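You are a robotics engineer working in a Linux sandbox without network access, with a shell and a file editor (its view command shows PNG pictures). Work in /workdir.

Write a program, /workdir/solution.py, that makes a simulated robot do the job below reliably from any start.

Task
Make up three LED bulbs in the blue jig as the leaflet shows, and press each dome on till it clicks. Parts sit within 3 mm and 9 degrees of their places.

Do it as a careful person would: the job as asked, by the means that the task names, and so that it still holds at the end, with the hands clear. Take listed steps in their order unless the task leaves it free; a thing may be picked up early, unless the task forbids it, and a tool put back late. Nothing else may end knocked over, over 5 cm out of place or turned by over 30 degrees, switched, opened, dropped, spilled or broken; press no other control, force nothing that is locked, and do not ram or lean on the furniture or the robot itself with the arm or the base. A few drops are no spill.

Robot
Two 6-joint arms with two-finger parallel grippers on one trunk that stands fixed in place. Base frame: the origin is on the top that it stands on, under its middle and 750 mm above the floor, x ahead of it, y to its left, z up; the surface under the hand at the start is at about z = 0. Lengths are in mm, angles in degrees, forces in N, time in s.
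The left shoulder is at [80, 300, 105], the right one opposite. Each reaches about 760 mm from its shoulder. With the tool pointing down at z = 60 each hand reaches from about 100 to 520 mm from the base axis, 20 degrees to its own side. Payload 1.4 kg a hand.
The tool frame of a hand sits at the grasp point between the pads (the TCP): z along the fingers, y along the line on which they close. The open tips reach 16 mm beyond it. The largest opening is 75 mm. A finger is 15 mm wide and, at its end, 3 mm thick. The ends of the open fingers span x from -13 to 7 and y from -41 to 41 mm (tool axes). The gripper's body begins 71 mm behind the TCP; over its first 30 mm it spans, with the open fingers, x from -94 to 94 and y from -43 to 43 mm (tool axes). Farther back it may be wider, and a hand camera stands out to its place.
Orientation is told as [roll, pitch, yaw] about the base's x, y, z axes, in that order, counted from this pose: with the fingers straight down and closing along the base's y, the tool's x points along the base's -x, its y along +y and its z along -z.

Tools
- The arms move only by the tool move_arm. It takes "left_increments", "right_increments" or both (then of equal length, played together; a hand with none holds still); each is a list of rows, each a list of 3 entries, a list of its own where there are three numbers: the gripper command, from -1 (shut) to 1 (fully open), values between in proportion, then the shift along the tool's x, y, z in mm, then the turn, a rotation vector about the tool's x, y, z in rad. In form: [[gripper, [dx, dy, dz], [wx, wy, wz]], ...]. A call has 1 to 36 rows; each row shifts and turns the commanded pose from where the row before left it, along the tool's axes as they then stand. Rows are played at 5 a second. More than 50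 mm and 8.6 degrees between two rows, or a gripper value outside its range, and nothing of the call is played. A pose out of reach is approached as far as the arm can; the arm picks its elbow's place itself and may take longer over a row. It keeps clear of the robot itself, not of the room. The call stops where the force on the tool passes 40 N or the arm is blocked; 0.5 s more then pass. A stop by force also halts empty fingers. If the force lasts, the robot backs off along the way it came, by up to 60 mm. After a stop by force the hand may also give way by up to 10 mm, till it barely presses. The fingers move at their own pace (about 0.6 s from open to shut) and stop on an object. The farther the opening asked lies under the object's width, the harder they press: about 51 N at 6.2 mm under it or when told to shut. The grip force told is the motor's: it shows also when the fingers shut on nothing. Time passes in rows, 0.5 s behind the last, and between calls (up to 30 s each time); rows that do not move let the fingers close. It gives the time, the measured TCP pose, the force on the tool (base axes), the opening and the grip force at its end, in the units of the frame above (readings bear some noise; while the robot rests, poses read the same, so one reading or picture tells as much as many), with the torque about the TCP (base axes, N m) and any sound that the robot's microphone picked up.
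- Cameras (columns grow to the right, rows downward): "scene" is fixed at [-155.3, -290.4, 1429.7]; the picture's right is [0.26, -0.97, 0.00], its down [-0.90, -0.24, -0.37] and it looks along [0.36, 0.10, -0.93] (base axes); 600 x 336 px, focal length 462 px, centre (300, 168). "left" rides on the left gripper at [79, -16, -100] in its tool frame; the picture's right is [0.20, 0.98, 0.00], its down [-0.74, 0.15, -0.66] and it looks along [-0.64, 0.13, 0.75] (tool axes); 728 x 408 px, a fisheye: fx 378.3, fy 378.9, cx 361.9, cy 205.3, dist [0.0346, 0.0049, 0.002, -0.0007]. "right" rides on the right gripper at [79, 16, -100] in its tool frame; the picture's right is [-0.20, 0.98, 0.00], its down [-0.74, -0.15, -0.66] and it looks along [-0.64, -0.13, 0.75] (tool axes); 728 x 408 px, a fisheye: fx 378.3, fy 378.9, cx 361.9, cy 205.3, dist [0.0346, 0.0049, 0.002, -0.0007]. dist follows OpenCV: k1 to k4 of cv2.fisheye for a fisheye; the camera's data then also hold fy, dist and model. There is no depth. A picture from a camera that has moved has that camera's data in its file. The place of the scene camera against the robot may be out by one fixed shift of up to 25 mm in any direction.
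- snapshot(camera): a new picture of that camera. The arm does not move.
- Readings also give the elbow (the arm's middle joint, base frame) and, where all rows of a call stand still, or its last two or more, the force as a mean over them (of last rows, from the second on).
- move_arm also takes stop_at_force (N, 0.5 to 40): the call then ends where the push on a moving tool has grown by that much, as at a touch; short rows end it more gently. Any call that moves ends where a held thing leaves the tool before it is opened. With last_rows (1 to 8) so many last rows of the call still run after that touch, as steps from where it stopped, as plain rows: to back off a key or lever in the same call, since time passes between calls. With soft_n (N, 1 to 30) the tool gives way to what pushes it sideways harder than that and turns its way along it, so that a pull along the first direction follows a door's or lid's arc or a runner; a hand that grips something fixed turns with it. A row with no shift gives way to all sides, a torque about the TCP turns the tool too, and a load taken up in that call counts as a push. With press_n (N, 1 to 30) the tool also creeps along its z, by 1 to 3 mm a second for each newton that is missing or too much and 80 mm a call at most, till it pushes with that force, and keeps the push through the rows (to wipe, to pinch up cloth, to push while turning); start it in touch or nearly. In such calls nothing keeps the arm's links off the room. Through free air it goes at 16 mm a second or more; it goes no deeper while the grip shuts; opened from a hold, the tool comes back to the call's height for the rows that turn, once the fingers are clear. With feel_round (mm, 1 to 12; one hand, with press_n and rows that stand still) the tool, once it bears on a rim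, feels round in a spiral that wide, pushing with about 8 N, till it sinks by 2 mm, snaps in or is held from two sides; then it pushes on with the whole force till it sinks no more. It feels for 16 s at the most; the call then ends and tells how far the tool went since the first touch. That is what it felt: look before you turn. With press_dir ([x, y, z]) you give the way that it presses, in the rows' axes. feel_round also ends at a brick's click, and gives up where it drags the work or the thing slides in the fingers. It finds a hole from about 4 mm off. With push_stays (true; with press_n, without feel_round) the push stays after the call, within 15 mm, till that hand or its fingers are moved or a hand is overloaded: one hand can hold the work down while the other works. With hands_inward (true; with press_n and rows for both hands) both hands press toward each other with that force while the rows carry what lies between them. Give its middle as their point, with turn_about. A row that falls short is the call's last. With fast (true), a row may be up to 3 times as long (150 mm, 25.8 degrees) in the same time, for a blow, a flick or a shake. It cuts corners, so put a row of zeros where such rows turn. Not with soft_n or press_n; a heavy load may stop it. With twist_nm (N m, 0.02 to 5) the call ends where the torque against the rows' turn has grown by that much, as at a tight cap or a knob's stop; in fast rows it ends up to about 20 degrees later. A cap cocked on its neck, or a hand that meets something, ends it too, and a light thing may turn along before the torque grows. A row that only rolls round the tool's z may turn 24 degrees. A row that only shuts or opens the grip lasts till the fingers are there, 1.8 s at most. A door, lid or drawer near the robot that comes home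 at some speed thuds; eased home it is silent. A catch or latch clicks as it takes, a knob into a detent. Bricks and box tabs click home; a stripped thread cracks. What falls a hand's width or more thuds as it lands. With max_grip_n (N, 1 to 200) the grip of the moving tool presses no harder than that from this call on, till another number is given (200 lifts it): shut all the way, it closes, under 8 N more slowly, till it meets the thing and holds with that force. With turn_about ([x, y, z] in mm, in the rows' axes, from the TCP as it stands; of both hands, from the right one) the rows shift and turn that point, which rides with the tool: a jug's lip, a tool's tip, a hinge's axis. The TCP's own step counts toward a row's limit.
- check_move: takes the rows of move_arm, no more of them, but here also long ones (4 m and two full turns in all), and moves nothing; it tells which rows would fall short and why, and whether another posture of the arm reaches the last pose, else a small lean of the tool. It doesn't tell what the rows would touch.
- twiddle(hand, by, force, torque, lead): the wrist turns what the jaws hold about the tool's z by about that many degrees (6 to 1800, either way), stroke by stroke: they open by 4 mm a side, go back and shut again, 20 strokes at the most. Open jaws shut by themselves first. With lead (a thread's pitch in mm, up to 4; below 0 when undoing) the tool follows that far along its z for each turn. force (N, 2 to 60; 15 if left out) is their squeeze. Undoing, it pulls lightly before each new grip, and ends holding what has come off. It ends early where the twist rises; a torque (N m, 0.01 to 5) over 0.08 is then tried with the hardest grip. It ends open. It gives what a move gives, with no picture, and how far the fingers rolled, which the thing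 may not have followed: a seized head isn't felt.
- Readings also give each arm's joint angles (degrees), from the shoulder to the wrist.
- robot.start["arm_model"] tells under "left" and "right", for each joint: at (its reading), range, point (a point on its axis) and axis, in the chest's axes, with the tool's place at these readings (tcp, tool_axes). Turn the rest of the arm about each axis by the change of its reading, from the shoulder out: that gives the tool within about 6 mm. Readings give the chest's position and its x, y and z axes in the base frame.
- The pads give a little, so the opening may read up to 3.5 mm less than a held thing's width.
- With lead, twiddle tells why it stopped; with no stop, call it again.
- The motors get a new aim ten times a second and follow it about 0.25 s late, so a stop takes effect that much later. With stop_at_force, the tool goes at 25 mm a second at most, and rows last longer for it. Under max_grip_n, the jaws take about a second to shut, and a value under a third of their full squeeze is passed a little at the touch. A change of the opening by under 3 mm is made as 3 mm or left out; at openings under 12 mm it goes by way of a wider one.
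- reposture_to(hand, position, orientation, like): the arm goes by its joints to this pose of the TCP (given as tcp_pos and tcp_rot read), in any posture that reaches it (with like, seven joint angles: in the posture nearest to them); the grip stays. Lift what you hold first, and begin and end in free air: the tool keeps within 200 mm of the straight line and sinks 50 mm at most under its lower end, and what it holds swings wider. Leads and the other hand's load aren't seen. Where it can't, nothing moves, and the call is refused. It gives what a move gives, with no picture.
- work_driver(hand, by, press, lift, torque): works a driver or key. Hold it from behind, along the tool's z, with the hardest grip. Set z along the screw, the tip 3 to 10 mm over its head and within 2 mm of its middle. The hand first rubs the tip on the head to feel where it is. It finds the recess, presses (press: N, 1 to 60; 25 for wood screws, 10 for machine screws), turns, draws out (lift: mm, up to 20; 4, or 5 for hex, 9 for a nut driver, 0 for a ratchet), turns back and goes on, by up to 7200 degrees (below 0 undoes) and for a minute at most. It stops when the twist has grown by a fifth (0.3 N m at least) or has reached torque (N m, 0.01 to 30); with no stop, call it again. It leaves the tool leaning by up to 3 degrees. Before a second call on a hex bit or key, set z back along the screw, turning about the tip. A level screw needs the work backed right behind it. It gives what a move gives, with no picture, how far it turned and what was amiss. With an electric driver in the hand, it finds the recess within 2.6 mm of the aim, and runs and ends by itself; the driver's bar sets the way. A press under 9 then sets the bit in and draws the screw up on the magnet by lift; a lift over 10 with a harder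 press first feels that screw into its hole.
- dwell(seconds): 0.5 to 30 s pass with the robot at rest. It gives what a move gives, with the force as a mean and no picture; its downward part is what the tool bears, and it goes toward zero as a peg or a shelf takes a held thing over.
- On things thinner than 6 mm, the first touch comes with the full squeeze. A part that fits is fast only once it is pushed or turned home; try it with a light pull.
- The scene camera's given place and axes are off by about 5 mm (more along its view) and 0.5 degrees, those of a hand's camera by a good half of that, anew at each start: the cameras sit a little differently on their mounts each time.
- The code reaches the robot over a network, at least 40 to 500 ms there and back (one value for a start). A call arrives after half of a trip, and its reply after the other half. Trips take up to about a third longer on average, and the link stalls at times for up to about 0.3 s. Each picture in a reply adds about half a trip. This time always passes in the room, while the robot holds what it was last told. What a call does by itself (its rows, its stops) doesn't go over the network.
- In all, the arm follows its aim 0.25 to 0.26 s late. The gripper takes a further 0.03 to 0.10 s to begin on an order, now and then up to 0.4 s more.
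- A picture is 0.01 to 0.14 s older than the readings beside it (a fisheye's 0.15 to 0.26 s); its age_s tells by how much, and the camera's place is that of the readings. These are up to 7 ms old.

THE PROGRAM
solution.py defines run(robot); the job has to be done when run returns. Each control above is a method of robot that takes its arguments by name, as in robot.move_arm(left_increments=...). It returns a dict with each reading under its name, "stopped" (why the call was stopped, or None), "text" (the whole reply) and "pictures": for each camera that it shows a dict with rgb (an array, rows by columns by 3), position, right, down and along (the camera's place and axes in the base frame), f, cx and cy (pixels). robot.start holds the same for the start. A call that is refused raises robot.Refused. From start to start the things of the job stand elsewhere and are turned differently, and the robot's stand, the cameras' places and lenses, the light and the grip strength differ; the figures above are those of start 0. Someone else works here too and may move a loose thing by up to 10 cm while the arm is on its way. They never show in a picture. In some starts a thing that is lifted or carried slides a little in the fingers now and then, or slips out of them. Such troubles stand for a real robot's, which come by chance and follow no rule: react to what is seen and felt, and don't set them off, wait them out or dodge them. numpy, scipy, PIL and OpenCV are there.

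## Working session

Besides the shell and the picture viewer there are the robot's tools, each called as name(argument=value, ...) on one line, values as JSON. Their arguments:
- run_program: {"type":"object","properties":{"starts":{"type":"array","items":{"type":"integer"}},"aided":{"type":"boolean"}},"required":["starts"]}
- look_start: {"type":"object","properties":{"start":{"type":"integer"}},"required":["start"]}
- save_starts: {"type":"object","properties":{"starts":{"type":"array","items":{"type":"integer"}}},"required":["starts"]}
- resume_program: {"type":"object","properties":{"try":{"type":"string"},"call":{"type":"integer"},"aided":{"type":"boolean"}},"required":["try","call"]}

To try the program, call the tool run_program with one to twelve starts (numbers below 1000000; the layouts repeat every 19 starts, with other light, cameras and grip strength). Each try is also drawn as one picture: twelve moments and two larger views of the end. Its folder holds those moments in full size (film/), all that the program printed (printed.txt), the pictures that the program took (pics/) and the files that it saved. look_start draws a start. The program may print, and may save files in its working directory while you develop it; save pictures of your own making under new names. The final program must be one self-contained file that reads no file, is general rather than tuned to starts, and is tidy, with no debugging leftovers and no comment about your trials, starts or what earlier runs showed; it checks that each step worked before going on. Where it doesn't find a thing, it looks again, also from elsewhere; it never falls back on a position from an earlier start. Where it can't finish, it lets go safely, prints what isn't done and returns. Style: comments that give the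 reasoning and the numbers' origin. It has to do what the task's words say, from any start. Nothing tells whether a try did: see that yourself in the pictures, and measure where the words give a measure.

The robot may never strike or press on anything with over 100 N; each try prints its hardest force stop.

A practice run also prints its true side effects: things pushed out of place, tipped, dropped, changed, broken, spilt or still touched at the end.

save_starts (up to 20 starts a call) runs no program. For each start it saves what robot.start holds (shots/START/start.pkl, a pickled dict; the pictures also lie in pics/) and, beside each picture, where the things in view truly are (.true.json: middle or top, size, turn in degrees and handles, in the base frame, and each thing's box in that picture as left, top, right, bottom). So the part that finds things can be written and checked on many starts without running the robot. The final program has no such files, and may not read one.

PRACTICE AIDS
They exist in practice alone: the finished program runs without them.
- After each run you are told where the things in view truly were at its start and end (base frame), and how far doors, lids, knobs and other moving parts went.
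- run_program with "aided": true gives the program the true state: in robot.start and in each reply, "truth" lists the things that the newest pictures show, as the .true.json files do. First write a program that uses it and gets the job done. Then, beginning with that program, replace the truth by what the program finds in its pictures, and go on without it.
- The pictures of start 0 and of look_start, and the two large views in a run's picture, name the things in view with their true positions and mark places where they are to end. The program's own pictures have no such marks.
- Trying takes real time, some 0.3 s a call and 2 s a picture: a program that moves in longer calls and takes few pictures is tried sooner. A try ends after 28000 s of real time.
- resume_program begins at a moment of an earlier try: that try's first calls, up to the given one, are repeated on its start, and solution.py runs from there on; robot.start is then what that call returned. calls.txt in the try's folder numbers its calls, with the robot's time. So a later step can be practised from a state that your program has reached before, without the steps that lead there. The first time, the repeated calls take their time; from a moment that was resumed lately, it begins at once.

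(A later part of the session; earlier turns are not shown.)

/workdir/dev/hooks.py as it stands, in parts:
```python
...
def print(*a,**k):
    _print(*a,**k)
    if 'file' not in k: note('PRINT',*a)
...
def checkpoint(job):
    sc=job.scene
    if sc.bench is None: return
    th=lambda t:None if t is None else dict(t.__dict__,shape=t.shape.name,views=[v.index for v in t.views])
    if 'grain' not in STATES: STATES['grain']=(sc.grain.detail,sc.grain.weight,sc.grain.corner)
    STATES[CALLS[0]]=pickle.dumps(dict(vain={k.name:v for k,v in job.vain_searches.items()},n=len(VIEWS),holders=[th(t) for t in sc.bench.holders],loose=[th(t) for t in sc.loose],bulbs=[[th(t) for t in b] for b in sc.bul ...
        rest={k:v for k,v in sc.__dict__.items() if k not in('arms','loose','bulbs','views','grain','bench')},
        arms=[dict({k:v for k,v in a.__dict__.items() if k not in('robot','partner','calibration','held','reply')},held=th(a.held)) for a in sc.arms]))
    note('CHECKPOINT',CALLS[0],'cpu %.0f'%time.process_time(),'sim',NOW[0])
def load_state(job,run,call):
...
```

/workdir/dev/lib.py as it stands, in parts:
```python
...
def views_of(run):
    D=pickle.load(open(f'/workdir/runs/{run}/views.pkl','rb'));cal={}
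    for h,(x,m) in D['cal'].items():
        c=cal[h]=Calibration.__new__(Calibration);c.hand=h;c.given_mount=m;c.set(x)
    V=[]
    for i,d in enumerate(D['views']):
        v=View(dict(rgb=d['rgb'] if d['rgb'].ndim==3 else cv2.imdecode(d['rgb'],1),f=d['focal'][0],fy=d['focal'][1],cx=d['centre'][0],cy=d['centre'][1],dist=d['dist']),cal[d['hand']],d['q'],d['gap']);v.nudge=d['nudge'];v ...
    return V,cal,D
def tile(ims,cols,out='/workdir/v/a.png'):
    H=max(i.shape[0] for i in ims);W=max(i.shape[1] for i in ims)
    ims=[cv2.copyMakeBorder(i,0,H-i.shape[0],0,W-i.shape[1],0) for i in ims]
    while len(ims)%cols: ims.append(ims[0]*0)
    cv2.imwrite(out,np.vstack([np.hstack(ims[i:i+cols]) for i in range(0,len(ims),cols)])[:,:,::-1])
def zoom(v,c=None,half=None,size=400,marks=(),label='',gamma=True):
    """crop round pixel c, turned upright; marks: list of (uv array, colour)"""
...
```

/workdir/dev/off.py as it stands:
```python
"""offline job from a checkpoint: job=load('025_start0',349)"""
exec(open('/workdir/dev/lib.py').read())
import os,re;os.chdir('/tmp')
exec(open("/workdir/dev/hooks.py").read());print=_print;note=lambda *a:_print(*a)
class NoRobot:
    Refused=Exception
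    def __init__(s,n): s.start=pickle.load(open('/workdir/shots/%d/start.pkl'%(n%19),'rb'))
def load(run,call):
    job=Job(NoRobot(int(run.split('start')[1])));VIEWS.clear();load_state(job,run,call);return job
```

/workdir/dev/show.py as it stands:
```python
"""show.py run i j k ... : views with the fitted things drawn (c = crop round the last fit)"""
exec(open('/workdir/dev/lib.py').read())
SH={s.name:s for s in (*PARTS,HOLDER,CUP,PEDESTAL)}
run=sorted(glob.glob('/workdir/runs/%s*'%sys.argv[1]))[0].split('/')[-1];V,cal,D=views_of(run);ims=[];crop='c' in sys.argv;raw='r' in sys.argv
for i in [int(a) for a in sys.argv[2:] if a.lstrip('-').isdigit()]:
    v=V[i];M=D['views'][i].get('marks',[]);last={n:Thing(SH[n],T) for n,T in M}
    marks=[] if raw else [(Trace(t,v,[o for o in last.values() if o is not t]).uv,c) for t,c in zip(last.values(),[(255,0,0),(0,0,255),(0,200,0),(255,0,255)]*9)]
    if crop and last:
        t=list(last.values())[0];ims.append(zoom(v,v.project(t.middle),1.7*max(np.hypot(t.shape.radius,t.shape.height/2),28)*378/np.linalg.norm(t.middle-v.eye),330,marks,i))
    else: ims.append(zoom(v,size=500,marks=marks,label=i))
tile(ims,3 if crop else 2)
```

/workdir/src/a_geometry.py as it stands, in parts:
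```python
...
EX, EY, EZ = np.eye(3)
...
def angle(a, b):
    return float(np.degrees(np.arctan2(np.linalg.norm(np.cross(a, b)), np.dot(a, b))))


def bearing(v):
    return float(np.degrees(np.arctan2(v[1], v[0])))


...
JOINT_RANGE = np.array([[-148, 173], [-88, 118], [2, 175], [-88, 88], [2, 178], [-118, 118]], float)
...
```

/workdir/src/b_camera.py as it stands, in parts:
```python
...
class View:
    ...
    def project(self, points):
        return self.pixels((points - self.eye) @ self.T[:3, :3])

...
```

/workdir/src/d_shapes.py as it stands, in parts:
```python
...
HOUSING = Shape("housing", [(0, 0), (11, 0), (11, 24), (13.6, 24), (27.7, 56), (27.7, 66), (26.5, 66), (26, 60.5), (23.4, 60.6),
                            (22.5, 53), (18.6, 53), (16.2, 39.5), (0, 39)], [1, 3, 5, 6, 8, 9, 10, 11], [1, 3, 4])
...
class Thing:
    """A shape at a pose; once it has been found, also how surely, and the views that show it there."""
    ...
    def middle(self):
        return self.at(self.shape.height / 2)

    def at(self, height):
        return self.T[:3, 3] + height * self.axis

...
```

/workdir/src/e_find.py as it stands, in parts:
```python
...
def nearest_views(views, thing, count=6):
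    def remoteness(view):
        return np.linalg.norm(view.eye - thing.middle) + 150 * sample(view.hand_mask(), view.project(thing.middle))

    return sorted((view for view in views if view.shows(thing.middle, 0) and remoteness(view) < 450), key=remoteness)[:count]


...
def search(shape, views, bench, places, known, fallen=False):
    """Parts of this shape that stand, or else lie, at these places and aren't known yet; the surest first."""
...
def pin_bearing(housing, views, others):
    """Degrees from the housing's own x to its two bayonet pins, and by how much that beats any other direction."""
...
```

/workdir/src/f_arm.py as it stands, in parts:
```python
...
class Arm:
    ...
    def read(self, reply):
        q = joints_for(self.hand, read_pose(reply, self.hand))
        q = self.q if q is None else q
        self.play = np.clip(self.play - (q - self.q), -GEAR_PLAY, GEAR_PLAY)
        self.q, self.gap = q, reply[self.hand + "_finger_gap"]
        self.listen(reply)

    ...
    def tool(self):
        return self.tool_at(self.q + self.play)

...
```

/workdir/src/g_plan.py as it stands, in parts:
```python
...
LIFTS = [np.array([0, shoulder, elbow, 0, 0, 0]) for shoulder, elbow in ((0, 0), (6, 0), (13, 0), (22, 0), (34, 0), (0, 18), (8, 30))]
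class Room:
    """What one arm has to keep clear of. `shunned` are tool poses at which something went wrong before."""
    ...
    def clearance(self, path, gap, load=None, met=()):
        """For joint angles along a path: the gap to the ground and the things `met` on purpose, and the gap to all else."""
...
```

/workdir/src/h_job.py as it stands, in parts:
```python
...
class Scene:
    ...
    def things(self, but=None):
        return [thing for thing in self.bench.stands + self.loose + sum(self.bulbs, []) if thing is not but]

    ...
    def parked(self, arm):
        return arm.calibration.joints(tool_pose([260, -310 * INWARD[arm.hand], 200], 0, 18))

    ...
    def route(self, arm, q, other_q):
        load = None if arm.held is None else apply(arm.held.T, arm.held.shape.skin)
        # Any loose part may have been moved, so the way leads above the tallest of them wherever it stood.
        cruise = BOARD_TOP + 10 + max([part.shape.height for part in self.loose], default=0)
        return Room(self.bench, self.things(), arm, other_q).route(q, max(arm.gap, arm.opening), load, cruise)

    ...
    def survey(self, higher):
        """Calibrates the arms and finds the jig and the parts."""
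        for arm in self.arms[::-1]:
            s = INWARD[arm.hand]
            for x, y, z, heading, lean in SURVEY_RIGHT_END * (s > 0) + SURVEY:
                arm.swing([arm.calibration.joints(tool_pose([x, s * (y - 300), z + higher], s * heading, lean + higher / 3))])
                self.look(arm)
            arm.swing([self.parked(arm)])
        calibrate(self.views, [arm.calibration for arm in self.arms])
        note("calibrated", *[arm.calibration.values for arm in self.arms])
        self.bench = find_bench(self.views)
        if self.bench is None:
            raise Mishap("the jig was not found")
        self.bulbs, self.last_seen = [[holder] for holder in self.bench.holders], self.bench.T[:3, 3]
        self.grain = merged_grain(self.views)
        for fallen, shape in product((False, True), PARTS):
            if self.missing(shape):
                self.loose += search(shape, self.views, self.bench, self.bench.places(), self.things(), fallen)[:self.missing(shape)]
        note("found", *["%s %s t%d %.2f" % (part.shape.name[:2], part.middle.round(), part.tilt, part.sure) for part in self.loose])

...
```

```bash
cd /workdir
cat > dev/brief.py <<'E'
"""brief.py RUN [from_call [to_call]]: compact log"""
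import re,sys
lo,hi=[int(a) for a in sys.argv[2:4]]+[0,10**6][len(sys.argv[2:4]):]
line=[]
def flush():
    if line: print('   ',' '.join(line));line.clear()
sq=lambda s:re.sub(r'\s+',' ',s).replace('[ ','[').replace(' ]',']')
for l in open('/workdir/runs/%s/log.txt'%sys.argv[1]):
    m=re.match(r'\[(\d+) v(-?\d+)\]',l)
    if m and not lo<=int(m.group(1))<=hi: continue
    if '  push' in l:
        k=re.search(r'push (\d) (\d) \[(.*)\]',l);v=[float(x) for x in k.group(3).split()];line.append('%s%s(%.1f,%.1f,%.1f)'%(k.group(1),'t'*(7-int(k.group(2))>0),*v[:3]))
    elif '  press' in l: line.append('p'+l.split()[3])
    elif ' held ' in l: k=re.findall(r'\[(.*?)\]',l);v=[float(x) for x in k[1].split()];b=[float(x) for x in k[2].split()];line.append('v%s h(%.1f,%.1f,%.1f,%.0f°|%.2f,%.2f)'%(m.group(2),*v[:3],v[4],b[0]-.14,max(b[1:])))
    elif ' nest ' in l: line.append('n'+sq(l.split('nest')[1]).strip())
    elif ' gap ' in l: line.append('gap'+l.split()[3])
    elif '] take ' in l: line.append('v%s take%s'%(m.group(2),sq(l[l.rindex('['):]).strip()))
    elif ' inspect ' in l: line.append('v%s insp '%m.group(2)+' '.join(l.split()[-3:]))
    elif 'heard snap' in l: line.append('SNAP')
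    elif 'reach [' in l or 'CHECKPOINT' in l or 'calibrated' in l: pass
    else: flush();print(sq(l)[:330])
flush()
E
python3 dev/brief.py 031_start25 | head -40
```

```text
[52 v24] found ho [459. 222. 45.] t1 0.84 ho [234. 38. 45.] t0 0.80 ho [307. 266. 33.] t0 0.74 dr [431. 79. 26.] t0 0.86 dr [466. -236. 26.] t0 0.86 dr [459. 134. 26.] t1 0.84 la [305. -400. 26.] t0 0.84 la [305. -550. 26.] t0 0.82 la [305. -475. 26.] t0 0.77 do [326. -645. 31.] t22 0.84 do [421. -343. 36.] t0 0.81 do [219. -504
[52 v24] pins -63.01 0.04 
[54 v25] pins -63.01 0.04 
[56 v26] pins -63.01 0.04 
[58 v27] pins -63.01 0.04 
[60 v28] pins -63.01 0.04 
[62 v29] pins -63.01 0.04 
[62 v29] PLAN housing left 5.93 lean 30 h 56.0 [306.56 265.82 33.13] 0.33 -> [314.55 -95.14 40.] 0.0 
    v30 take[-0.39 -0.13 -0.06 -0.18 0.38 -0.] 0.69 gap54.2 v31 h(-0.3,0.9,0.4,0°|0.78,0.80) n[-0.02 0.29] [0.82] 0(0.5,0.6,14.3) 0(1.2,-0.7,11.3) 0t(1.9,-0.6,11.1) 0t(1.1,-1.4,11.3) 0t(1.9,-0.9,11.3) 0t(1.8,-1.2,11.2) 0t(2.1,-2.1,11.5) 0t(2.1,-1.3,11.0) 0t(2.0,-1.8,11.3) 1t(1.2,-0.8,12.6) 2t(1.3,-0.3,13.8) 3t(-0.2,-1.0,11.7) 3t(0.3,-1.0,11.3) 4t(1.3,0.4,11.6) 4t(1.2,-1.3,11.1) 5t(1.2,-1.2,11.5) v32 h(-0.2,0.1,0.3,-0°|0.82,0.82) n[-0. -0.11] [0.79] 0(0.9,-0.3,13.7) 0(1.0,-0.8,10.7) 0t(1.6,-1.1,10.7) 0t(1.6,-1.6,10.3) 0t(1.7,-1.9,10.4) 0t(2.3,-1.6,10.7) 0t(2.0,-2.5,10.9) 0t(0.9,-3.6,10.5) 0t(2.0,-2.9,10.7) 1t(1.6,-1.7,11.6) 2t(1.1,-1.9,12.1) 2t(1.1,-2.5,10.7) 3t(0.6,-2.2,10.9) 3t(0.5,-2.6,10.7) 4t(1.9,-0.7,13.5) 5t(1.8,-1.4,12.3) 5t(2.0,-2.1,10.4) v33 h(0.4,0.2,-0.1,0°|0.85,0.87) n[0.03 0.02] [0.91] 0(0.2,0.1,15.7) 0(1.6,-1.0,12.1) 0t(1.9,-1.0,11.0) 0t(1.4,-1.9,11.1) 0t(1.9,-1.6,11.2) 0t(0.9,-1.7,11.1) 0t(1.1,-2.0,11.1) 0t(1.6,-1.8,10.9) 0t(1.7,-1.5,10.9) 1t(0.2,-1.9,13.9) 2t(-0.8,1.0,17.0) 2t(1.4,-2.0,11.0) 2t(1.1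,-3.0,10.8) 3t(0.7,-1.9,13.3) 4t(2.0,-0.9,11.0) 4t(1.8,-1.4,10.8) 5t(0.7,-1.4,10.7) 5t(1.4,-2.6,10.6)
[147 v33] PRINT Setback: the housing did not go in 
    v34 h(-0.1,-0.0,0.0,0°|0.77,0.78)
[156 v35] spot housing [306.47 264.69 32.26] [305. 265. 33.] t0 0.72 
[160 v37] confirm housing 0.74 [305.24 265.01 33.19] 0.31 
[160 v37] pins 53.98 0.16 
[163 v38] pins 53.98 0.19 
[163 v38] PRINT Setback: no free way 
[163 v38] pins 53.98 0.19 
[163 v38] PRINT Setback: no free way 
[163 v38] pins 53.98 0.19 
[163 v38] PRINT Setback: no free way 
[163 v38] pins 53.98 0.19 
[163 v38] PRINT Setback: no free way 
[163 v38] pins 53.98 0.19 
[163 v38] PRINT Setback: no free way 
[163 v38] pins 53.98 0.19 
[163 v38] PRINT Setback: no free way 
[163 v38] pins 53.98 0.19 
[163 v38] PRINT Setback: no free way 
[163 v38] pins 53.98 0.19 
[163 v38] PRINT Setback: no free way 
[163 v38] pins 53.98 0.19 
[163 v38] PRINT Setback: no free way 
[163 v38] pins 53.98 0.19 
[163 v38] PRINT Setback: no free way 
[163 v38] pins 53.98 0.19 
[163 v38] PRINT Setback: no free way 
[163 v38] pins 53.98 0.19 
[163 v38] PRINT Setback: no free way 
[163 v38] pins 53.98 0.19 
[163 v38] PRINT Setback: no free way 
```

```bash
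cd /workdir; python3 dev/brief.py 031_start24 0 330
```

```text
[52 v24] found ho [218. 107. 45.] t0 0.79 ho [245. 339. 46.] t0 0.73 dr [423. -1. 26.] t1 0.85 dr [484. 151. 26.] t2 0.74 dr [325. 280. 26.] t0 0.70 la [302. -370. 26.] t0 0.85 la [303. -445. 26.] t0 0.83 la [300. -295. 26.] t0 0.83 do [289. -542. 31.] t22 0.84 do [432. -199. 36.] t1 0.79 do [428. -373. 35.] t0 0.79 ho [382. 402
[52 v24] pins -0.13 0.72 
[52 v24] PLAN housing left 2.64 lean 10 h 56.0 [245.47 339.15 45.56] 0.23 -> [304.75 10.01 40.] 0.0 
    v25 take[-0.21 0.35 0.17 -0.04 -0.11 0.] 0.7 gap53.9 v26 h(0.3,0.4,-0.6,0°|0.88,0.85) n[-0.03 0.12] [0.76] 0(-0.0,0.7,14.6) 0(-0.5,0.2,7.6) 0(-0.3,0.4,1.9) v27 insp 0.82 0.25 0.87
[70 v27] pins -54.06 0.73 
[70 v27] PLAN housing right 2.99 lean 20 h 56.0 [217.71 106.69 45.32] 0.61 -> [308.25 -180.28 40.] 0.0 
    v28 take[0.31 0.37 -0.72 0.69 0.03 0.] 0.79 gap53.9 v29 h(0.9,0.1,-2.0,1°|0.79,0.82) n[-0.39 -0.32] [0.85] 0(0.4,0.5,14.4) 0(1.7,0.6,6.3) 0(1.3,1.0,-0.3) v30 insp 0.83 0.86 0.14
[89 v30] PLAN housing left 4.48 lean 80 h 11.0 [382.25 402.15 19.53] 73.42 -> [215.64 -59.06 23.19] 74.0 
    v31 take[-0.76 0.13 0.47 0.52 0.03 0.] 0.86 gap26.7
[96 v31] PRINT Setback: the fingers missed the housing 
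[101 v32] spot housing [383.03 402.17 22.] [385. 405. 19.] t73 0.82 
[105 v34] confirm housing 0.87 [385.22 404.93 19.01] 73.18 
[105 v34] PLAN housing left 4.18 lean 90 h 56.0 [385.22 404.93 19.01] 73.18 -> [239.71 -55.89 23.19] 74.0 
    v35 take[-0.82 -0.04 1.21 -0.17 -0.04 0.1] 1.07 gap54.6 v36 h(0.1,0.8,-0.2,0°|0.97,0.97)
[121 v37] spot housing [231.2 -87.92 31.47] [240. -88. 31.] t73 1.06 
[126 v39] confirm housing 0.88 [239.49 -87.55 31.21] 73.98 
[126 v39] PLAN housing right 7.67 lean -50 h 56.0 [239.49 -87.55 31.21] 73.98 -> [233.33 -186.51 12.] 0.0 
    v40 take[0.09 1.09 -0.83 -0.06 0.01 -0.01] 0.67 gap53.3 v41 h(-0.2,0.6,0.2,0°|0.37,0.37)
[141 v42] spot housing [233.53 -186.46 43.72] 
[144 v43] spot housing [233.53 -186.46 22.] [233. -187. 45.] t1 0.67 
[149 v45] confirm housing 0.68 [233.32 -186.86 44.76] 0.65 
[149 v45] pins -66.0 0.39 
[149 v45] PLAN housing right 4.45 lean 20 h 56.0 [233.32 -186.86 44.76] 0.65 -> [306.45 -85.2 40.] 0.0 
    v46 take[-0.12 0.32 -0.25 0.27 0.49 -0.] 0.77 gap53.9 v47 h(-0.6,0.0,0.2,-0°|0.80,0.82) n[-0.25 0.13] [0.81] 0(-0.3,-0.7,14.7) 0(0.4,-0.0,7.1) 0(0.2,-0.6,0.2) v48 insp 0.79 0.6 0.53
[167 v48] PLAN driver board left 3.24 lean 20 h 18.0 [325.01 279.56 26.09] 0.9 -> [304.75 10.01 80.] 0.0 
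    v49 take[0.36 -0.01 -0.25 -0.25 0.01 0.] 0.36
[174 v51] confirm driver board 0.61 [325.03 279.63 26.28] 0.57 
[174 v51] PRINT Setback: the driver board is not where it was 
[177 v51] PLAN driver board left 2.9 lean 20 h 18.0 [325.03 279.63 26.28] 0.57 -> [304.75 10.01 80.] 0.0 
    v52 take[0.16 -0.36 -0.2 -0.26 0.34 0.] 0.35
[183 v54] confirm driver board 0.63 [324.98 279.55 26.19] 0.48 
[183 v54] PRINT Setback: the driver board is not where it was 
[186 v54] PLAN driver board left 4.1 lean 20 h 18.0 [324.98 279.55 26.19] 0.48 -> [304.75 10.01 80.] 0.0 
    v55 take[-0.04 0. -0.36 0.34 -0.53 -0.] 0.65 gap9.0 v56 h(-0.5,0.0,0.4,-1°|0.87,0.87) n[-0.73 1.13] [0.71] 0(-0.6,0.0,26.0) 0(-1.0,0.5,16.4) 0(-0.8,1.7,6.4) 0(0.3,0.5,-0.0) v57 insp 0.74 0.7 0.23
[205 v57] PLAN driver board left 2.56 lean 30 h 18.0 [484.12 150.64 25.63] 2.61 -> [306.45 -85.2 80.] 0.0 
    v58 take[0.45 -0.06 -0.44 -0.61 -1.35 -0.04] 0.76 gap8.7 v59 h(-0.2,0.1,-0.3,0°|0.76,0.76) n[-0.03 0.36] [0.62] 0(-1.7,1.9,25.2) 0(-1.3,1.2,18.5) 0(-1.7,1.0,12.5) 0(-0.8,1.0,6.9) 0(-0.9,0.9,2.0) v60 insp 0.5 1.3 3.87
[228 v60] PLAN driver board right 4.49 lean 20 h 18.0 [423.33 -0.8 25.51] 1.33 -> [308.25 -180.28 80.] 0.0 
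    v61 take[0.02 0.73 -0.7 1.23 0.24 0.03] 0.84 gap8.7 v62 h(-0.8,0.1,-0.2,-1°|0.80,0.81) n[0.13 0.39] [0.7] 0(-1.7,-0.5,24.3) 0(-2.2,-1.0,15.7) 0(-1.6,-0.2,8.2) 0(-1.4,-0.2,0.2) v63 insp 0.66 0.71 0.46
[249 v63] PLAN lamp plate right 1.21 lean 10 h 9.3 [303.23 -445.33 25.75] 0.11 -> [308.25 -180.28 93.] 0.0 
    v64 take[-0.01 -0.08 -0.05 -0.1 -0.06 -0.] 0.77 gap16.4 v65 h(-0.3,0.2,0.3,-0°|0.74,0.75) n[0.03 0.25] [0.76] 0(-1.9,-1.0,11.7) 0(-1.6,-1.5,2.6) v66 insp 0.76 3.38 0.46
[266 v66] PLAN lamp plate right 1.22 lean 20 h 9.3 [301.77 -370.36 25.95] 0.37 -> [306.45 -85.2 93.] 0.0 
    v67 take[0.13 0.16 -0.14 0.06 -0.12 0.] 0.75 gap16.1 v68 h(-0.7,0.2,0.5,-0°|0.74,0.76) n[-0.02 0.62] [0.73] 0(-1.4,-1.0,12.2) 0(-0.7,-1.1,4.8) 0(-0.9,-0.5,0.9) v69 insp 0.68 1.95 0.49
[284 v69] PLAN lamp plate right 1.34 lean 20 h 9.3 [300.37 -295.4 25.96] 0.27 -> [304.75 10.01 93.] 0.0 
    v70 take[-0.06 -0.05 0.1 -0.04 -0.14 0.] 0.71 gap17.1 v71 h(-0.1,0.3,0.5,-0°|0.76,0.79) n[-0.67 0.99] [0.68] 0(-1.3,-0.7,14.2) 0(-1.6,1.6,7.2) 0(-2.4,2.1,5.9) 1(-0.4,2.7,5.7) 2(0.9,2.4,6.4) 3(1.4,-1.3,3.4) 3(1.2,-1.1,0.3) v72 insp 0.62 0.7 0.58
[309 v72] PLAN dome right 1.04 lean 20 h 16.0 [427.72 -373.01 35.3] 1.0 -> [306.45 -85.2 100.] 0.0 
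    v73 take[-0.46 0.04 0.4 -0.36 0.04 -0.] 0.64 gap55.2 v74 h(-0.7,0.2,0.0,0°|0.64,0.70) n[-0.07 0.67] [0.69] 0(-0.4,-0.2,5.6) 0(-0.4,0.5,1.6) p5 p8 p11 p14 SNAP p17
```

```bash
cd /workdir; cat > /tmp/t1.py <<'E'
exec(open('/workdir/dev/off.py').read())
job=load('031_start25',52);sc=job.scene
V,cal,D=views_of('031_start25')
h=[p for p in sc.loose if p.shape is HOUSING and p.middle[1]>250][0]
ims=[]
for i in (25,26,27,28,29,30,31,36,37,38)+tuple(v.index for v in nearest_views(sc.views,h,2)):
    v=V[i];t=h if i!=31 else Thing(HOUSING,D['views'][31]['marks'][0][1])
    ims.append(zoom(v,v.project(t.at(15)),38*378/np.linalg.norm(t.middle-v.eye),240,[],i));print(i,v.hand,v.q.round(),round(angle(v.eye-t.at(6),EZ)),round(bearing(v.eye-t.at(6))),pin_bearing(t,[v],[]))
tile(ims,4)
sc.arms[0].q=sc.arms[0].command=V[38].q if V[38].hand=='left' else V[37].q
sc.arms[1].q=sc.parked(sc.arms[1]) if V[38].hand=='left' else V[38].q
for a in sc.arms: print(a.hand,a.q,a.tool[:3,3],Room(sc.bench,sc.things(),a,a.partner.q).clearance([a.q],75),sc.route(a,sc.parked(a),a.partner.q) is not None)
E
python3 /tmp/t1.py
```

```text
25 right [ 49.  15.  99.  29.  63. -30.] 70 -93 (np.int64(0), np.float64(0.10220434557000542))
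26 right [ 49.  15.  99.  29.  63. -31.] 70 -93 (np.int64(6), np.float64(0.008499136288010231))
27 right [ 49.  15.  99.  29.  62. -31.] 70 -93 (np.int64(6), np.float64(0.025761712120874802))
28 right [ 49.  15.  98.  29.  62. -31.] 70 -93 (np.int64(165), np.float64(0.004888957577585975))
29 right [ 49.  15.  98.  29.  62. -31.] 70 -93 (np.int64(162), np.float64(0.08614721038051322))
30 left [  1. -24. 129.  49.  75. -28.] 43 153 (np.int64(57), np.float64(0.15746536644624387))
31 left [57. 25. 72. 52. 88. -3.] 50 127 (np.int64(120), np.float64(0.19825535636663388))
36 left [  9. -18. 119.  64.  92.   9.] 37 -174 (np.int64(96), np.float64(0.047344299352417574))
37 left [ 16.  -3. 105.  81. 104. 107.] 36 -85 (np.int64(111), np.float64(0.012149516690820254))
38 left [  15.   -7.  114.   73.   90. -105.] 24 68 (np.int64(54), np.float64(0.02160790607757601))
17 left [ 12.  -0. 103.  70.  81. -48.] 21 122 (np.int64(0), np.float64(0.0))
23 left [ 34.  -9. 113.  54. 100.  23.] 43 -138 (np.int64(120), np.float64(0.12949272987566338))
left [  15.4    -6.75  113.67   73.08   89.99 -104.84] [314.27 274.47 111.68] (array([50.]), array([33.04])) False
right [ -2.68 -18.84 101.78  79.5   89.26  -3.15] [ 260.3  -309.57  200.1 ] (array([50.]), array([39.78])) True
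```

View /workdir/v/a.png

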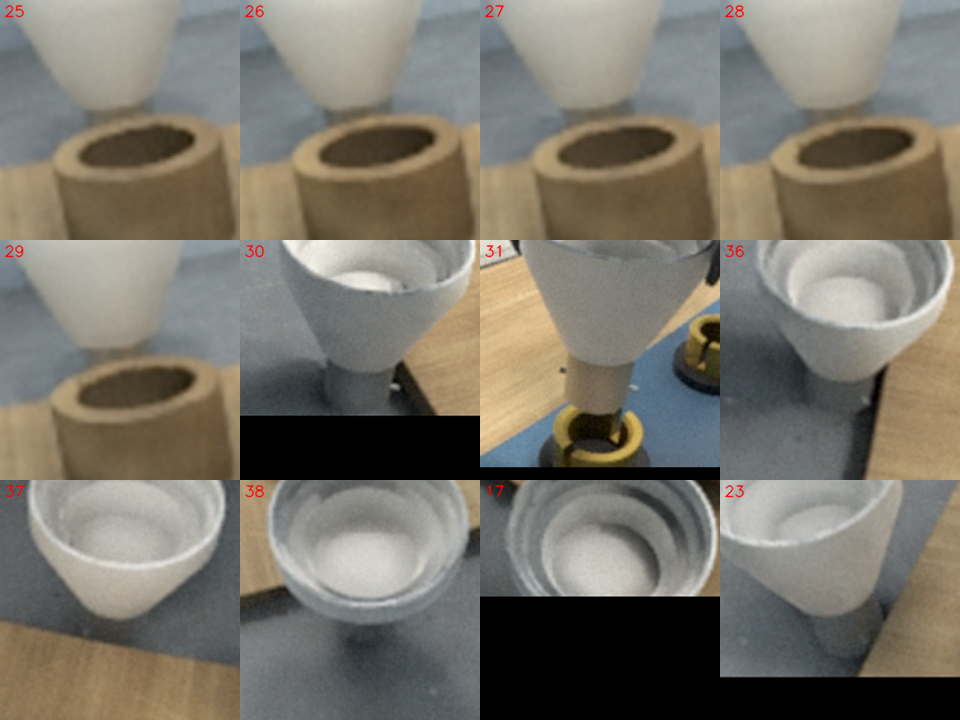

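```bash
cd /workdir; cat >> /tmp/t1.py <<'E'
a=sc.arms[0];room=Room(sc.bench,sc.things(),a,a.partner.q);goal=sc.parked(a);start=a.q
print(JOINT_RANGE,goal,room.clearance([start,goal],75))
for up,down in sorted(product(LIFTS,repeat=2),key=np.sum)[:12]:
    st=[start,start-up,goal-down,goal];path=np.vstack([np.linspace(x,y,int(abs(y-x).max()/2.5)+2)[1:] for x,y in zip(st,st[1:])])
    c=np.minimum(*room.clearance(path,75));k=c.argmin();print(up[1:3],down[1:3],round(min(map(joint_room,path)),1),c.min().round(),path[k].round(),a.calibration.tool(path[k])[:3,3].round())
E
python3 /tmp/t1.py | tail -20; grep -n "def links" -A22 src/a_geometry.py
```

```text
left [  15.4    -6.75  113.67   73.08   89.99 -104.84] [314.27 274.47 111.68] (array([50.]), array([33.04])) False
right [ -2.68 -18.84 101.78  79.5   89.26  -3.15] [ 260.3  -309.57  200.1 ] (array([50.]), array([39.78])) True
[[-148.  173.]
 [ -88.  118.]
 [   2.  175.]
 [ -88.   88.]
 [   2.  178.]
 [-118.  118.]] [ -2.65 -19.15 102.18  79.29  89.3   -2.82] (array([50., 50.]), array([33.04, 40.54]))
[0 0] [0 0] 8.7 4.0 [ 10. -11. 110.  75.  90. -72.] [296. 302. 142.]
[0 0] [6 0] 8.7 3.0 [ 10. -13. 110.  75.  90. -72.] [295. 303. 149.]
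[6 0] [0 0] 8.7 2.0 [ 10. -15. 110.  75.  90. -72.] [293. 303. 157.]
[6 0] [6 0] 8.7 1.0 [ 10. -17. 110.  75.  90. -72.] [291. 303. 164.]
[0 0] [13  0] 8.7 2.0 [ 10. -15. 110.  75.  90. -72.] [293. 303. 157.]
[13  0] [0 0] 8.7 -0.0 [ 10. -20. 110.  75.  90. -75.] [289. 302. 173.]
[0 0] [ 0 18] 8.7 5.0 [ 10. -11. 104.  75.  90. -72.] [317. 299. 169.]
[ 0 18] [0 0] 8.7 7.0 [  9. -11.  98.  75.  90. -70.] [333. 297. 203.]
[6 0] [13  0] 8.7 -0.0 [ 10. -19. 110.  75.  90. -72.] [289. 303. 172.]
[13  0] [6 0] 8.7 -1.0 [ 10. -21. 110.  75.  90. -75.] [287. 302. 180.]
[0 0] [22  0] 8.7 1.0 [ 10. -18. 110.  75.  90. -72.] [290. 303. 167.]
[22  0] [0 0] 8.7 -4.0 [ 11. -26. 111.  75.  90. -77.] [282. 302. 196.]
119:def links(hand, q):
120-    """Tool pose at the joint angles q, and the places of shoulder, elbow, forearm's end and wrist."""
121-    s = INWARD[hand]
122-    a, b, c, d, e, f = np.radians(q)
123-    out = np.array([np.cos(a), s * np.sin(a), 0.0])
124-    side = np.array([-out[1], out[0], 0.0])
125-
126-    def along(t):
127-        return np.sin(t) * out + np.cos(t) * EZ
128-
129-    shoulder = arm_base(hand) + 20 * out
130-    elbow = shoulder + UPPER_ARM * along(b)
131-    fore = elbow + FOREARM * along(b + c - ELBOW_KINK)
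132-    wrist = fore + WRIST_LINK * along(b + c + d)
133-    z = np.sin(e) * along(b + c + d) + s * np.cos(e) * side
134-    x0 = along(b + c + d + np.pi / 2)
135-    x = np.cos(f) * x0 + s * np.sin(f) * np.cross(z, x0)
136-    R = np.array([x, np.cross(z, x), z]).T
137-    return pose(R, wrist + R @ TCP_FROM_WRIST), np.array([shoulder, elbow, fore, wrist])
138-
139-
140-def forward(hand, q):
141-    return links(hand, q)[0]
```

```bash
cd /workdir; python3 dev/brief.py 031_start27 | grep -v '^\[.*\(PLAN\|pins\)' | cut -c1-250; python3 dev/brief.py 031_start21 | grep -v '^\[.*pins' | cut -c1-250 | grep -v 'PLAN \(housing\|lamp\|dome\)'; python3 dev/show.py 031_start24 49 52 55 60 66 41 c
```

```text
[52 v24] found ho [279. 73. 45.] t1 0.85 ho [486. 112. 46.] t2 0.75 ho [400. 149. 45.] t1 0.70 dr [424. -25. 26.] t1 0.85 dr [433. 40. 26.] t0 0.81 dr [329. 260. 20.] t28 0.64 la [307. -405. 26.] t0 0.87 la [305. -555. 26.] t0 0.87 la [306. -480. 26.
    v25 take[-1.15 -0.22 -0.14 -0.06 1.36 -0.01] 0.71 gap54.0 v26 h(-1.4,0.8,0.9,0°|0.75,0.76) n[-0.11 0.34] [0.8] 0(-0.2,-0.4,14.9) 0(0.4,-0.2,6.8) 0(0.5,-0.3,0.8) v27 insp 0.61 0.49 0.34
    v28 take[-0.09 1.36 -0.62 1.19 0.36 -0.] 0.8 gap54.0 v29 h(-0.7,-0.3,-0.6,-0°|0.88,0.88) n[-0.29 0.03] [0.88] 0(-0.4,-0.4,15.5) 0(0.4,0.1,7.2) 0(0.2,-0.3,-0.5) v30 insp 0.79 0.93 0.34
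    v31 take[-1.2 0.46 -0.03 0.12 1.8 -0.02] 0.66 gap54.4 v32 h(0.1,0.7,-0.1,0°|0.72,0.72)
[105 v33] spot housing [249.26 -44.37 45.19] [249. -45. 45.] t0 0.68 
[110 v35] confirm housing 0.77 [249.3 -44.94 45.19] 0.6 
    v36 take[0.01 0.67 -0.96 0.27 0.31 0.] 0.81 gap54.0 v37 h(-0.0,0.4,-0.2,0°|0.78,0.79) n[-0.12 0.28] [0.9] 0(-1.3,-0.2,15.6) 0(-0.1,-0.6,8.1) 0(-0.1,-0.3,0.1) v38 insp 0.81 0.86 0.35
    v39 take[0.53 0.35 -0.56 1.01 -1.42 0.02] 0.83 gap8.9 v40 h(-0.7,-0.1,-0.3,-0°|0.85,0.85) n[0.14 0.4] [0.76] 0(-0.3,0.1,24.4) 0(-0.7,0.2,16.1) 0(-0.9,-0.1,7.4) 0(-0.5,-0.3,0.5) v41 insp 0.64 0.39 0.38
    v42 take[0.49 -0.25 -0.41 -1.02 -1.38 -0.04] 0.78 gap8.9 v43 h(-0.4,0.0,0.2,-1°|0.81,0.82) n[0.47 -0.26] [0.75] 0(-1.6,-0.3,25.1) 0(-1.4,-0.2,18.2) 0(-1.4,0.6,10.7) 0(-0.6,-0.5,3.1) 0(-0.4,0.1,0.1) v44 insp 0.71 0.44 0.49
    v45 take[0.08 0.17 0.01 -0.02 -0.01 0.01] 0.0
[175 v47] confirm driver board 0.0 [329.46 264.51 16.62] 23.73 
[175 v47] PRINT Setback: the driver board is not where it was 
[181 v48] spot driver board [329.07 259.87 22.] [394. 275. 14.] t1 0.74 
[185 v50] confirm driver board 0.74 [393.88 275.58 13.93] 0.71 
    v51 take[-0.28 -0.21 0.15 -0.08 -1.5 -0.] 0.63 gap8.9 v52 h(-0.5,0.5,0.6,-1°|0.74,0.74) n[0.3 0.38] [0.56] 0(-0.9,2.7,18.5) 0(0.0,1.7,7.3) 0(1.0,-1.0,-0.1) v53 insp 0.45 1.65 1.22
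    v54 take[0.11 -0.23 -0.24 -0.24 -0.1 -0.] 0.69 gap17.0 v55 h(-0.2,0.2,0.2,0°|0.75,0.75) n[0.22 0.14] [0.79] 0(-1.6,-0.0,14.5) 0(-2.2,-0.5,6.5) 0(-2.5,-0.4,5.2) 1(-2.4,-0.0,4.5) 2(-0.4,0.2,2.4) v56 insp 0.66 2.61 0.5
    v57 take[0.24 -0.14 -0.27 -0.2 -0.28 -0.] 0.76 gap15.5 v58 h(0.1,0.1,-0.2,0°|0.68,0.69) n[0.36 -0.44] [0.73] 0(-0.6,0.3,13.5) 0(-0.2,-0.2,6.8) 0(-0.4,-0.0,1.3) v59 insp 0.65 0.44 0.67
    v60 take[0.22 -0.18 -0.31 0.21 -0.06 -0.] 0.7 gap15.9 v61 h(-0.6,-0.0,0.1,-0°|0.75,0.76) n[0.48 0.55] [0.68] 0(-0.6,-1.3,13.1) 0(-0.0,-0.7,4.4) 0(0.5,-0.0,0.1) v62 insp 0.63 0.64 1.01
    v63 take[0.89 -0.39 1.3 0.09 0.33 0.01] 0.69 gap55.5 v64 h(-1.3,0.1,0.7,-0°|0.73,0.72) n[-0.21 0.07] [0.57] 0(-1.1,-0.2,3.7) 0(0.0,0.3,1.6) p5 p8 p11 p14 p17 SNAP p20 v65 insp 0.74 0.4 0.19
    v66 take[0. -0.17 0.05 0.35 -0.09 0.01] 0.73 gap55.9 v67 h(-1.4,0.2,0.6,0°|0.66,0.69) n[0.33 -0.34] [0.68] 0(-1.2,-0.1,4.8) 0(-0.5,0.2,1.5) p5 p8 p11 p14 SNAP p17 v68 insp 0.76 0.81 1.75
    v69 take[0.29 -0.14 0.92 0.11 0.74 0.28] 0.81 gap55.9 v70 h(-0.8,0.1,0.0,0°|0.79,0.80)
[326 v71] spot dome [447.3 -247.4 36.04] [447. -247. 35.] t3 0.74 [449. -253. 33.] t118 0.51 
[330 v73] confirm dome 0.8 [447.44 -247.24 35.25] 2.9 
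    v74 take[0.15 0.12 -0.04 0.34 -0.39 0.] 0.67 gap55.9 v75 h(-0.7,0.1,-0.1,-0°|0.71,0.72) n[0.34 0.53] [0.62] 0(-1.2,-1.3,5.5) 0(-0.5,-0.1,2.4) p5 p8 p11 p14 SNAP p17 v76 insp 0.78 0.65 1.51
[52 v24] found ho [432. 240. 45.] t0 0.90 ho [292. 302. 45.] t0 0.89 ho [229. 125. 45.] t0 0.85 dr [418. -62. 26.] t0 0.88 dr [394. 150. 26.] t0 0.86 la [291. -384. 26.] t0 0.85 la [288. -459. 26.] t0 0.84 la [294. -309. 26.] t0 0.84 do [479. -391. 3
    v25 take[0.2 -0.36 -0.61 -0.04 0.3 -0.] 0.76 gap53.8 v26 h(0.5,0.0,-0.6,-0°|0.89,0.88) n[-0.3 0.3] [0.91] 0(0.4,0.1,12.7) 0(0.5,0.1,4.4) 0(0.4,0.3,-0.5) v27 insp 0.76 1.09 0.19
    v28 take[-0.07 -0.51 -0.49 0.29 0.39 0.] 0.78 gap54.2 v29 h(-0.7,0.7,-1.2,-1°|0.81,0.81) n[-0.17 0.42] [] 0(0.3,-0.0,15.4) 0(1.4,-0.7,7.8) 0(1.2,-0.9,0.8) v30 insp 0.77 1.55 0.13
    v31 take[0.19 0.01 -0.55 0.1 -0.04 -0.] 0.68 gap53.8 v32 h(-0.3,0.8,0.2,0°|0.83,0.82) n[-0.48 -0.21] [0.87] 0(-0.2,1.1,15.1) 0(1.0,-0.0,9.1) 0(0.4,0.9,2.0) v33 insp 0.71 0.96 0.4
[110 v33] PLAN driver board left 3.13 lean 20 h 18.0 [393.5 150.49 25.53] 0.84 -> [316.83 -4.9 80.] 0.0 
    v34 take[0.38 -0.19 -0.33 -1.14 -1.41 -0.02] 0.82 gap8.6 v35 h(-0.4,0.8,0.3,-1°|0.81,0.81) n[0.42 -0.7] [0.69] 0(-1.5,2.3,23.1) 0(-0.9,1.0,14.4) 0(-0.7,1.3,6.0) 0(-0.3,0.4,0.5) v36 insp 0.69 0.8 0.53
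[131 v36] PLAN driver board right 5.13 lean 10 h 18.0 [417.71 -62.22 25.56] 0.96 -> [309.02 -194.75 80.] 0.0 
    v37 take[0.04 0.7 -0.52 0.14 0.95 -0.] 0.76 gap8.6 v38 h(-0.8,-0.4,0.2,-1°|0.85,0.87) n[-0.24 0.03] [0.61] 0(-0.6,0.7,24.9) 0(-0.2,0.0,17.6) 0(-0.6,0.9,10.3) 0(0.0,0.7,2.8) v39 insp 0.64 0.77 0.92
[151 v39] PLAN driver board left 7.95 lean 110 h 18.0 [441.48 361.38 9.2] 114.78 -> [252.96 9.46 27.09] 113.0 
    v40 take[-0.4 0.11 -0.27 0.27 0.33 0.72] 0.75 gap9.0 v41 h(-1.3,1.1,0.4,6°|0.00,0.70)
[168 v42] spot driver board [243.8 2.77 21.14] [245. 3. 19.] t114 0.79 
[173 v44] confirm driver board 0.61 [245.28 3.65 21.95] 113.5 
[173 v44] PLAN driver board right 14.07 lean -70 h 18.0 [245.28 3.65 21.95] 113.5 -> [229.71 -140.5 22.03] 40.0 
    v45 take[-0.2 -0.6 0. 0.13 0.38 -0.79] 0.6 gap9.0 v46 h(0.4,-0.6,0.2,-0°|0.00,0.00)
[188 v47] spot driver board [236.8 -145.7 34.23] [228. -135. 22.] t1 0.78 
[192 v49] confirm driver board 0.82 [227.1 -135.84 25.69] 0.24 
[192 v49] PLAN driver board right 4.03 lean 30 h 18.0 [227.1 -135.84 25.69] 0.24 -> [312.88 -99.82 80.] 0.0 
    v50 take[0.53 0.26 -0.41 0.39 -0.98 -0.] 0.78 gap8.6 v51 h(-0.7,-0.4,0.3,-1°|0.80,0.84) n[0.78 0.56] [0.78] 0(-1.4,-0.7,24.8) 0(-0.7,-0.1,16.5) 0(-0.8,-0.4,8.0) 0(-0.3,-0.3,0.1) v52 insp 0.66 0.76 0.17
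    v53 take[0.02 -0.05 -0.08 0.12 -0.04 -0.] 0.77 gap16.0 v54 h(0.1,-0.5,0.0,-0°|0.78,0.77) n[-0.19 0.28] [0.69] 0(-1.8,-0.8,13.2) 0(-2.1,-0.6,6.2) 0(-4.1,-2.0,4.8) 1(-4.6,-1.6,4.6) 2(0.3,0.7,3.1) 2(0.4,1.1,1.7) v55 insp 0.76 2.43 0.25
    v56 take[-0.04 -0.11 -0.1 0.31 -0.19 0.] 0.74 gap16.0 v57 h(0.4,-0.5,0.0,-0°|0.80,0.80) n[0.01 0.14] [0.68] 0(-0.8,0.7,12.9) 0(-1.4,-0.8,2.4) v58 insp 0.59 2.39 0.15
    v59 take[0.07 0.01 -0.08 0.35 0.05 0.] 0.72 gap16.8 v60 h(0.3,-0.4,0.1,-1°|0.75,0.75) n[0.19 0.32] [0.66] 0(-0.2,-0.9,15.0) 0(-0.9,-1.2,6.3) 0(-0.4,-0.6,-0.1) v61 insp 0.64 2.37 0.13
    v62 take[-0.06 -0.06 0.1 0.35 -0.42 0.] 0.66 gap55.8 v63 h(-0.5,-0.4,0.5,-0°|0.48,0.49) n[0.07 0.58] [0.68] 0(-0.9,-0.5,5.0) 0(-1.4,-0.2,1.7) p5 p8 p11 p14 p17 SNAP p20 v64 insp 0.72 1.07 0.24
    v65 take[-0.32 0.16 0.16 -0.09 0.16 -0.] 0.64 gap55.8 v66 h(-0.3,-0.4,0.8,0°|0.58,0.62) n[0.48 0.11] [0.63] 0(-0.4,-0.8,5.3) 0(-0.4,-0.3,1.1) p5 p8 p11 p14 p17 SNAP p20 v67 insp 0.66 1.46 0.16
    v68 take[0.05 0.53 -0.22 0.87 -0.04 0.02] 0.66 gap55.8 v69 h(-0.8,-0.3,0.3,0°|0.67,0.70) n[0.06 -0.39] [0.61] 0(-1.3,-0.1,4.7) 0(0.2,0.1,1.1) p5 p8 p11 p14 p17 SNAP p20 v70 insp 0.75 0.92 2.45
```

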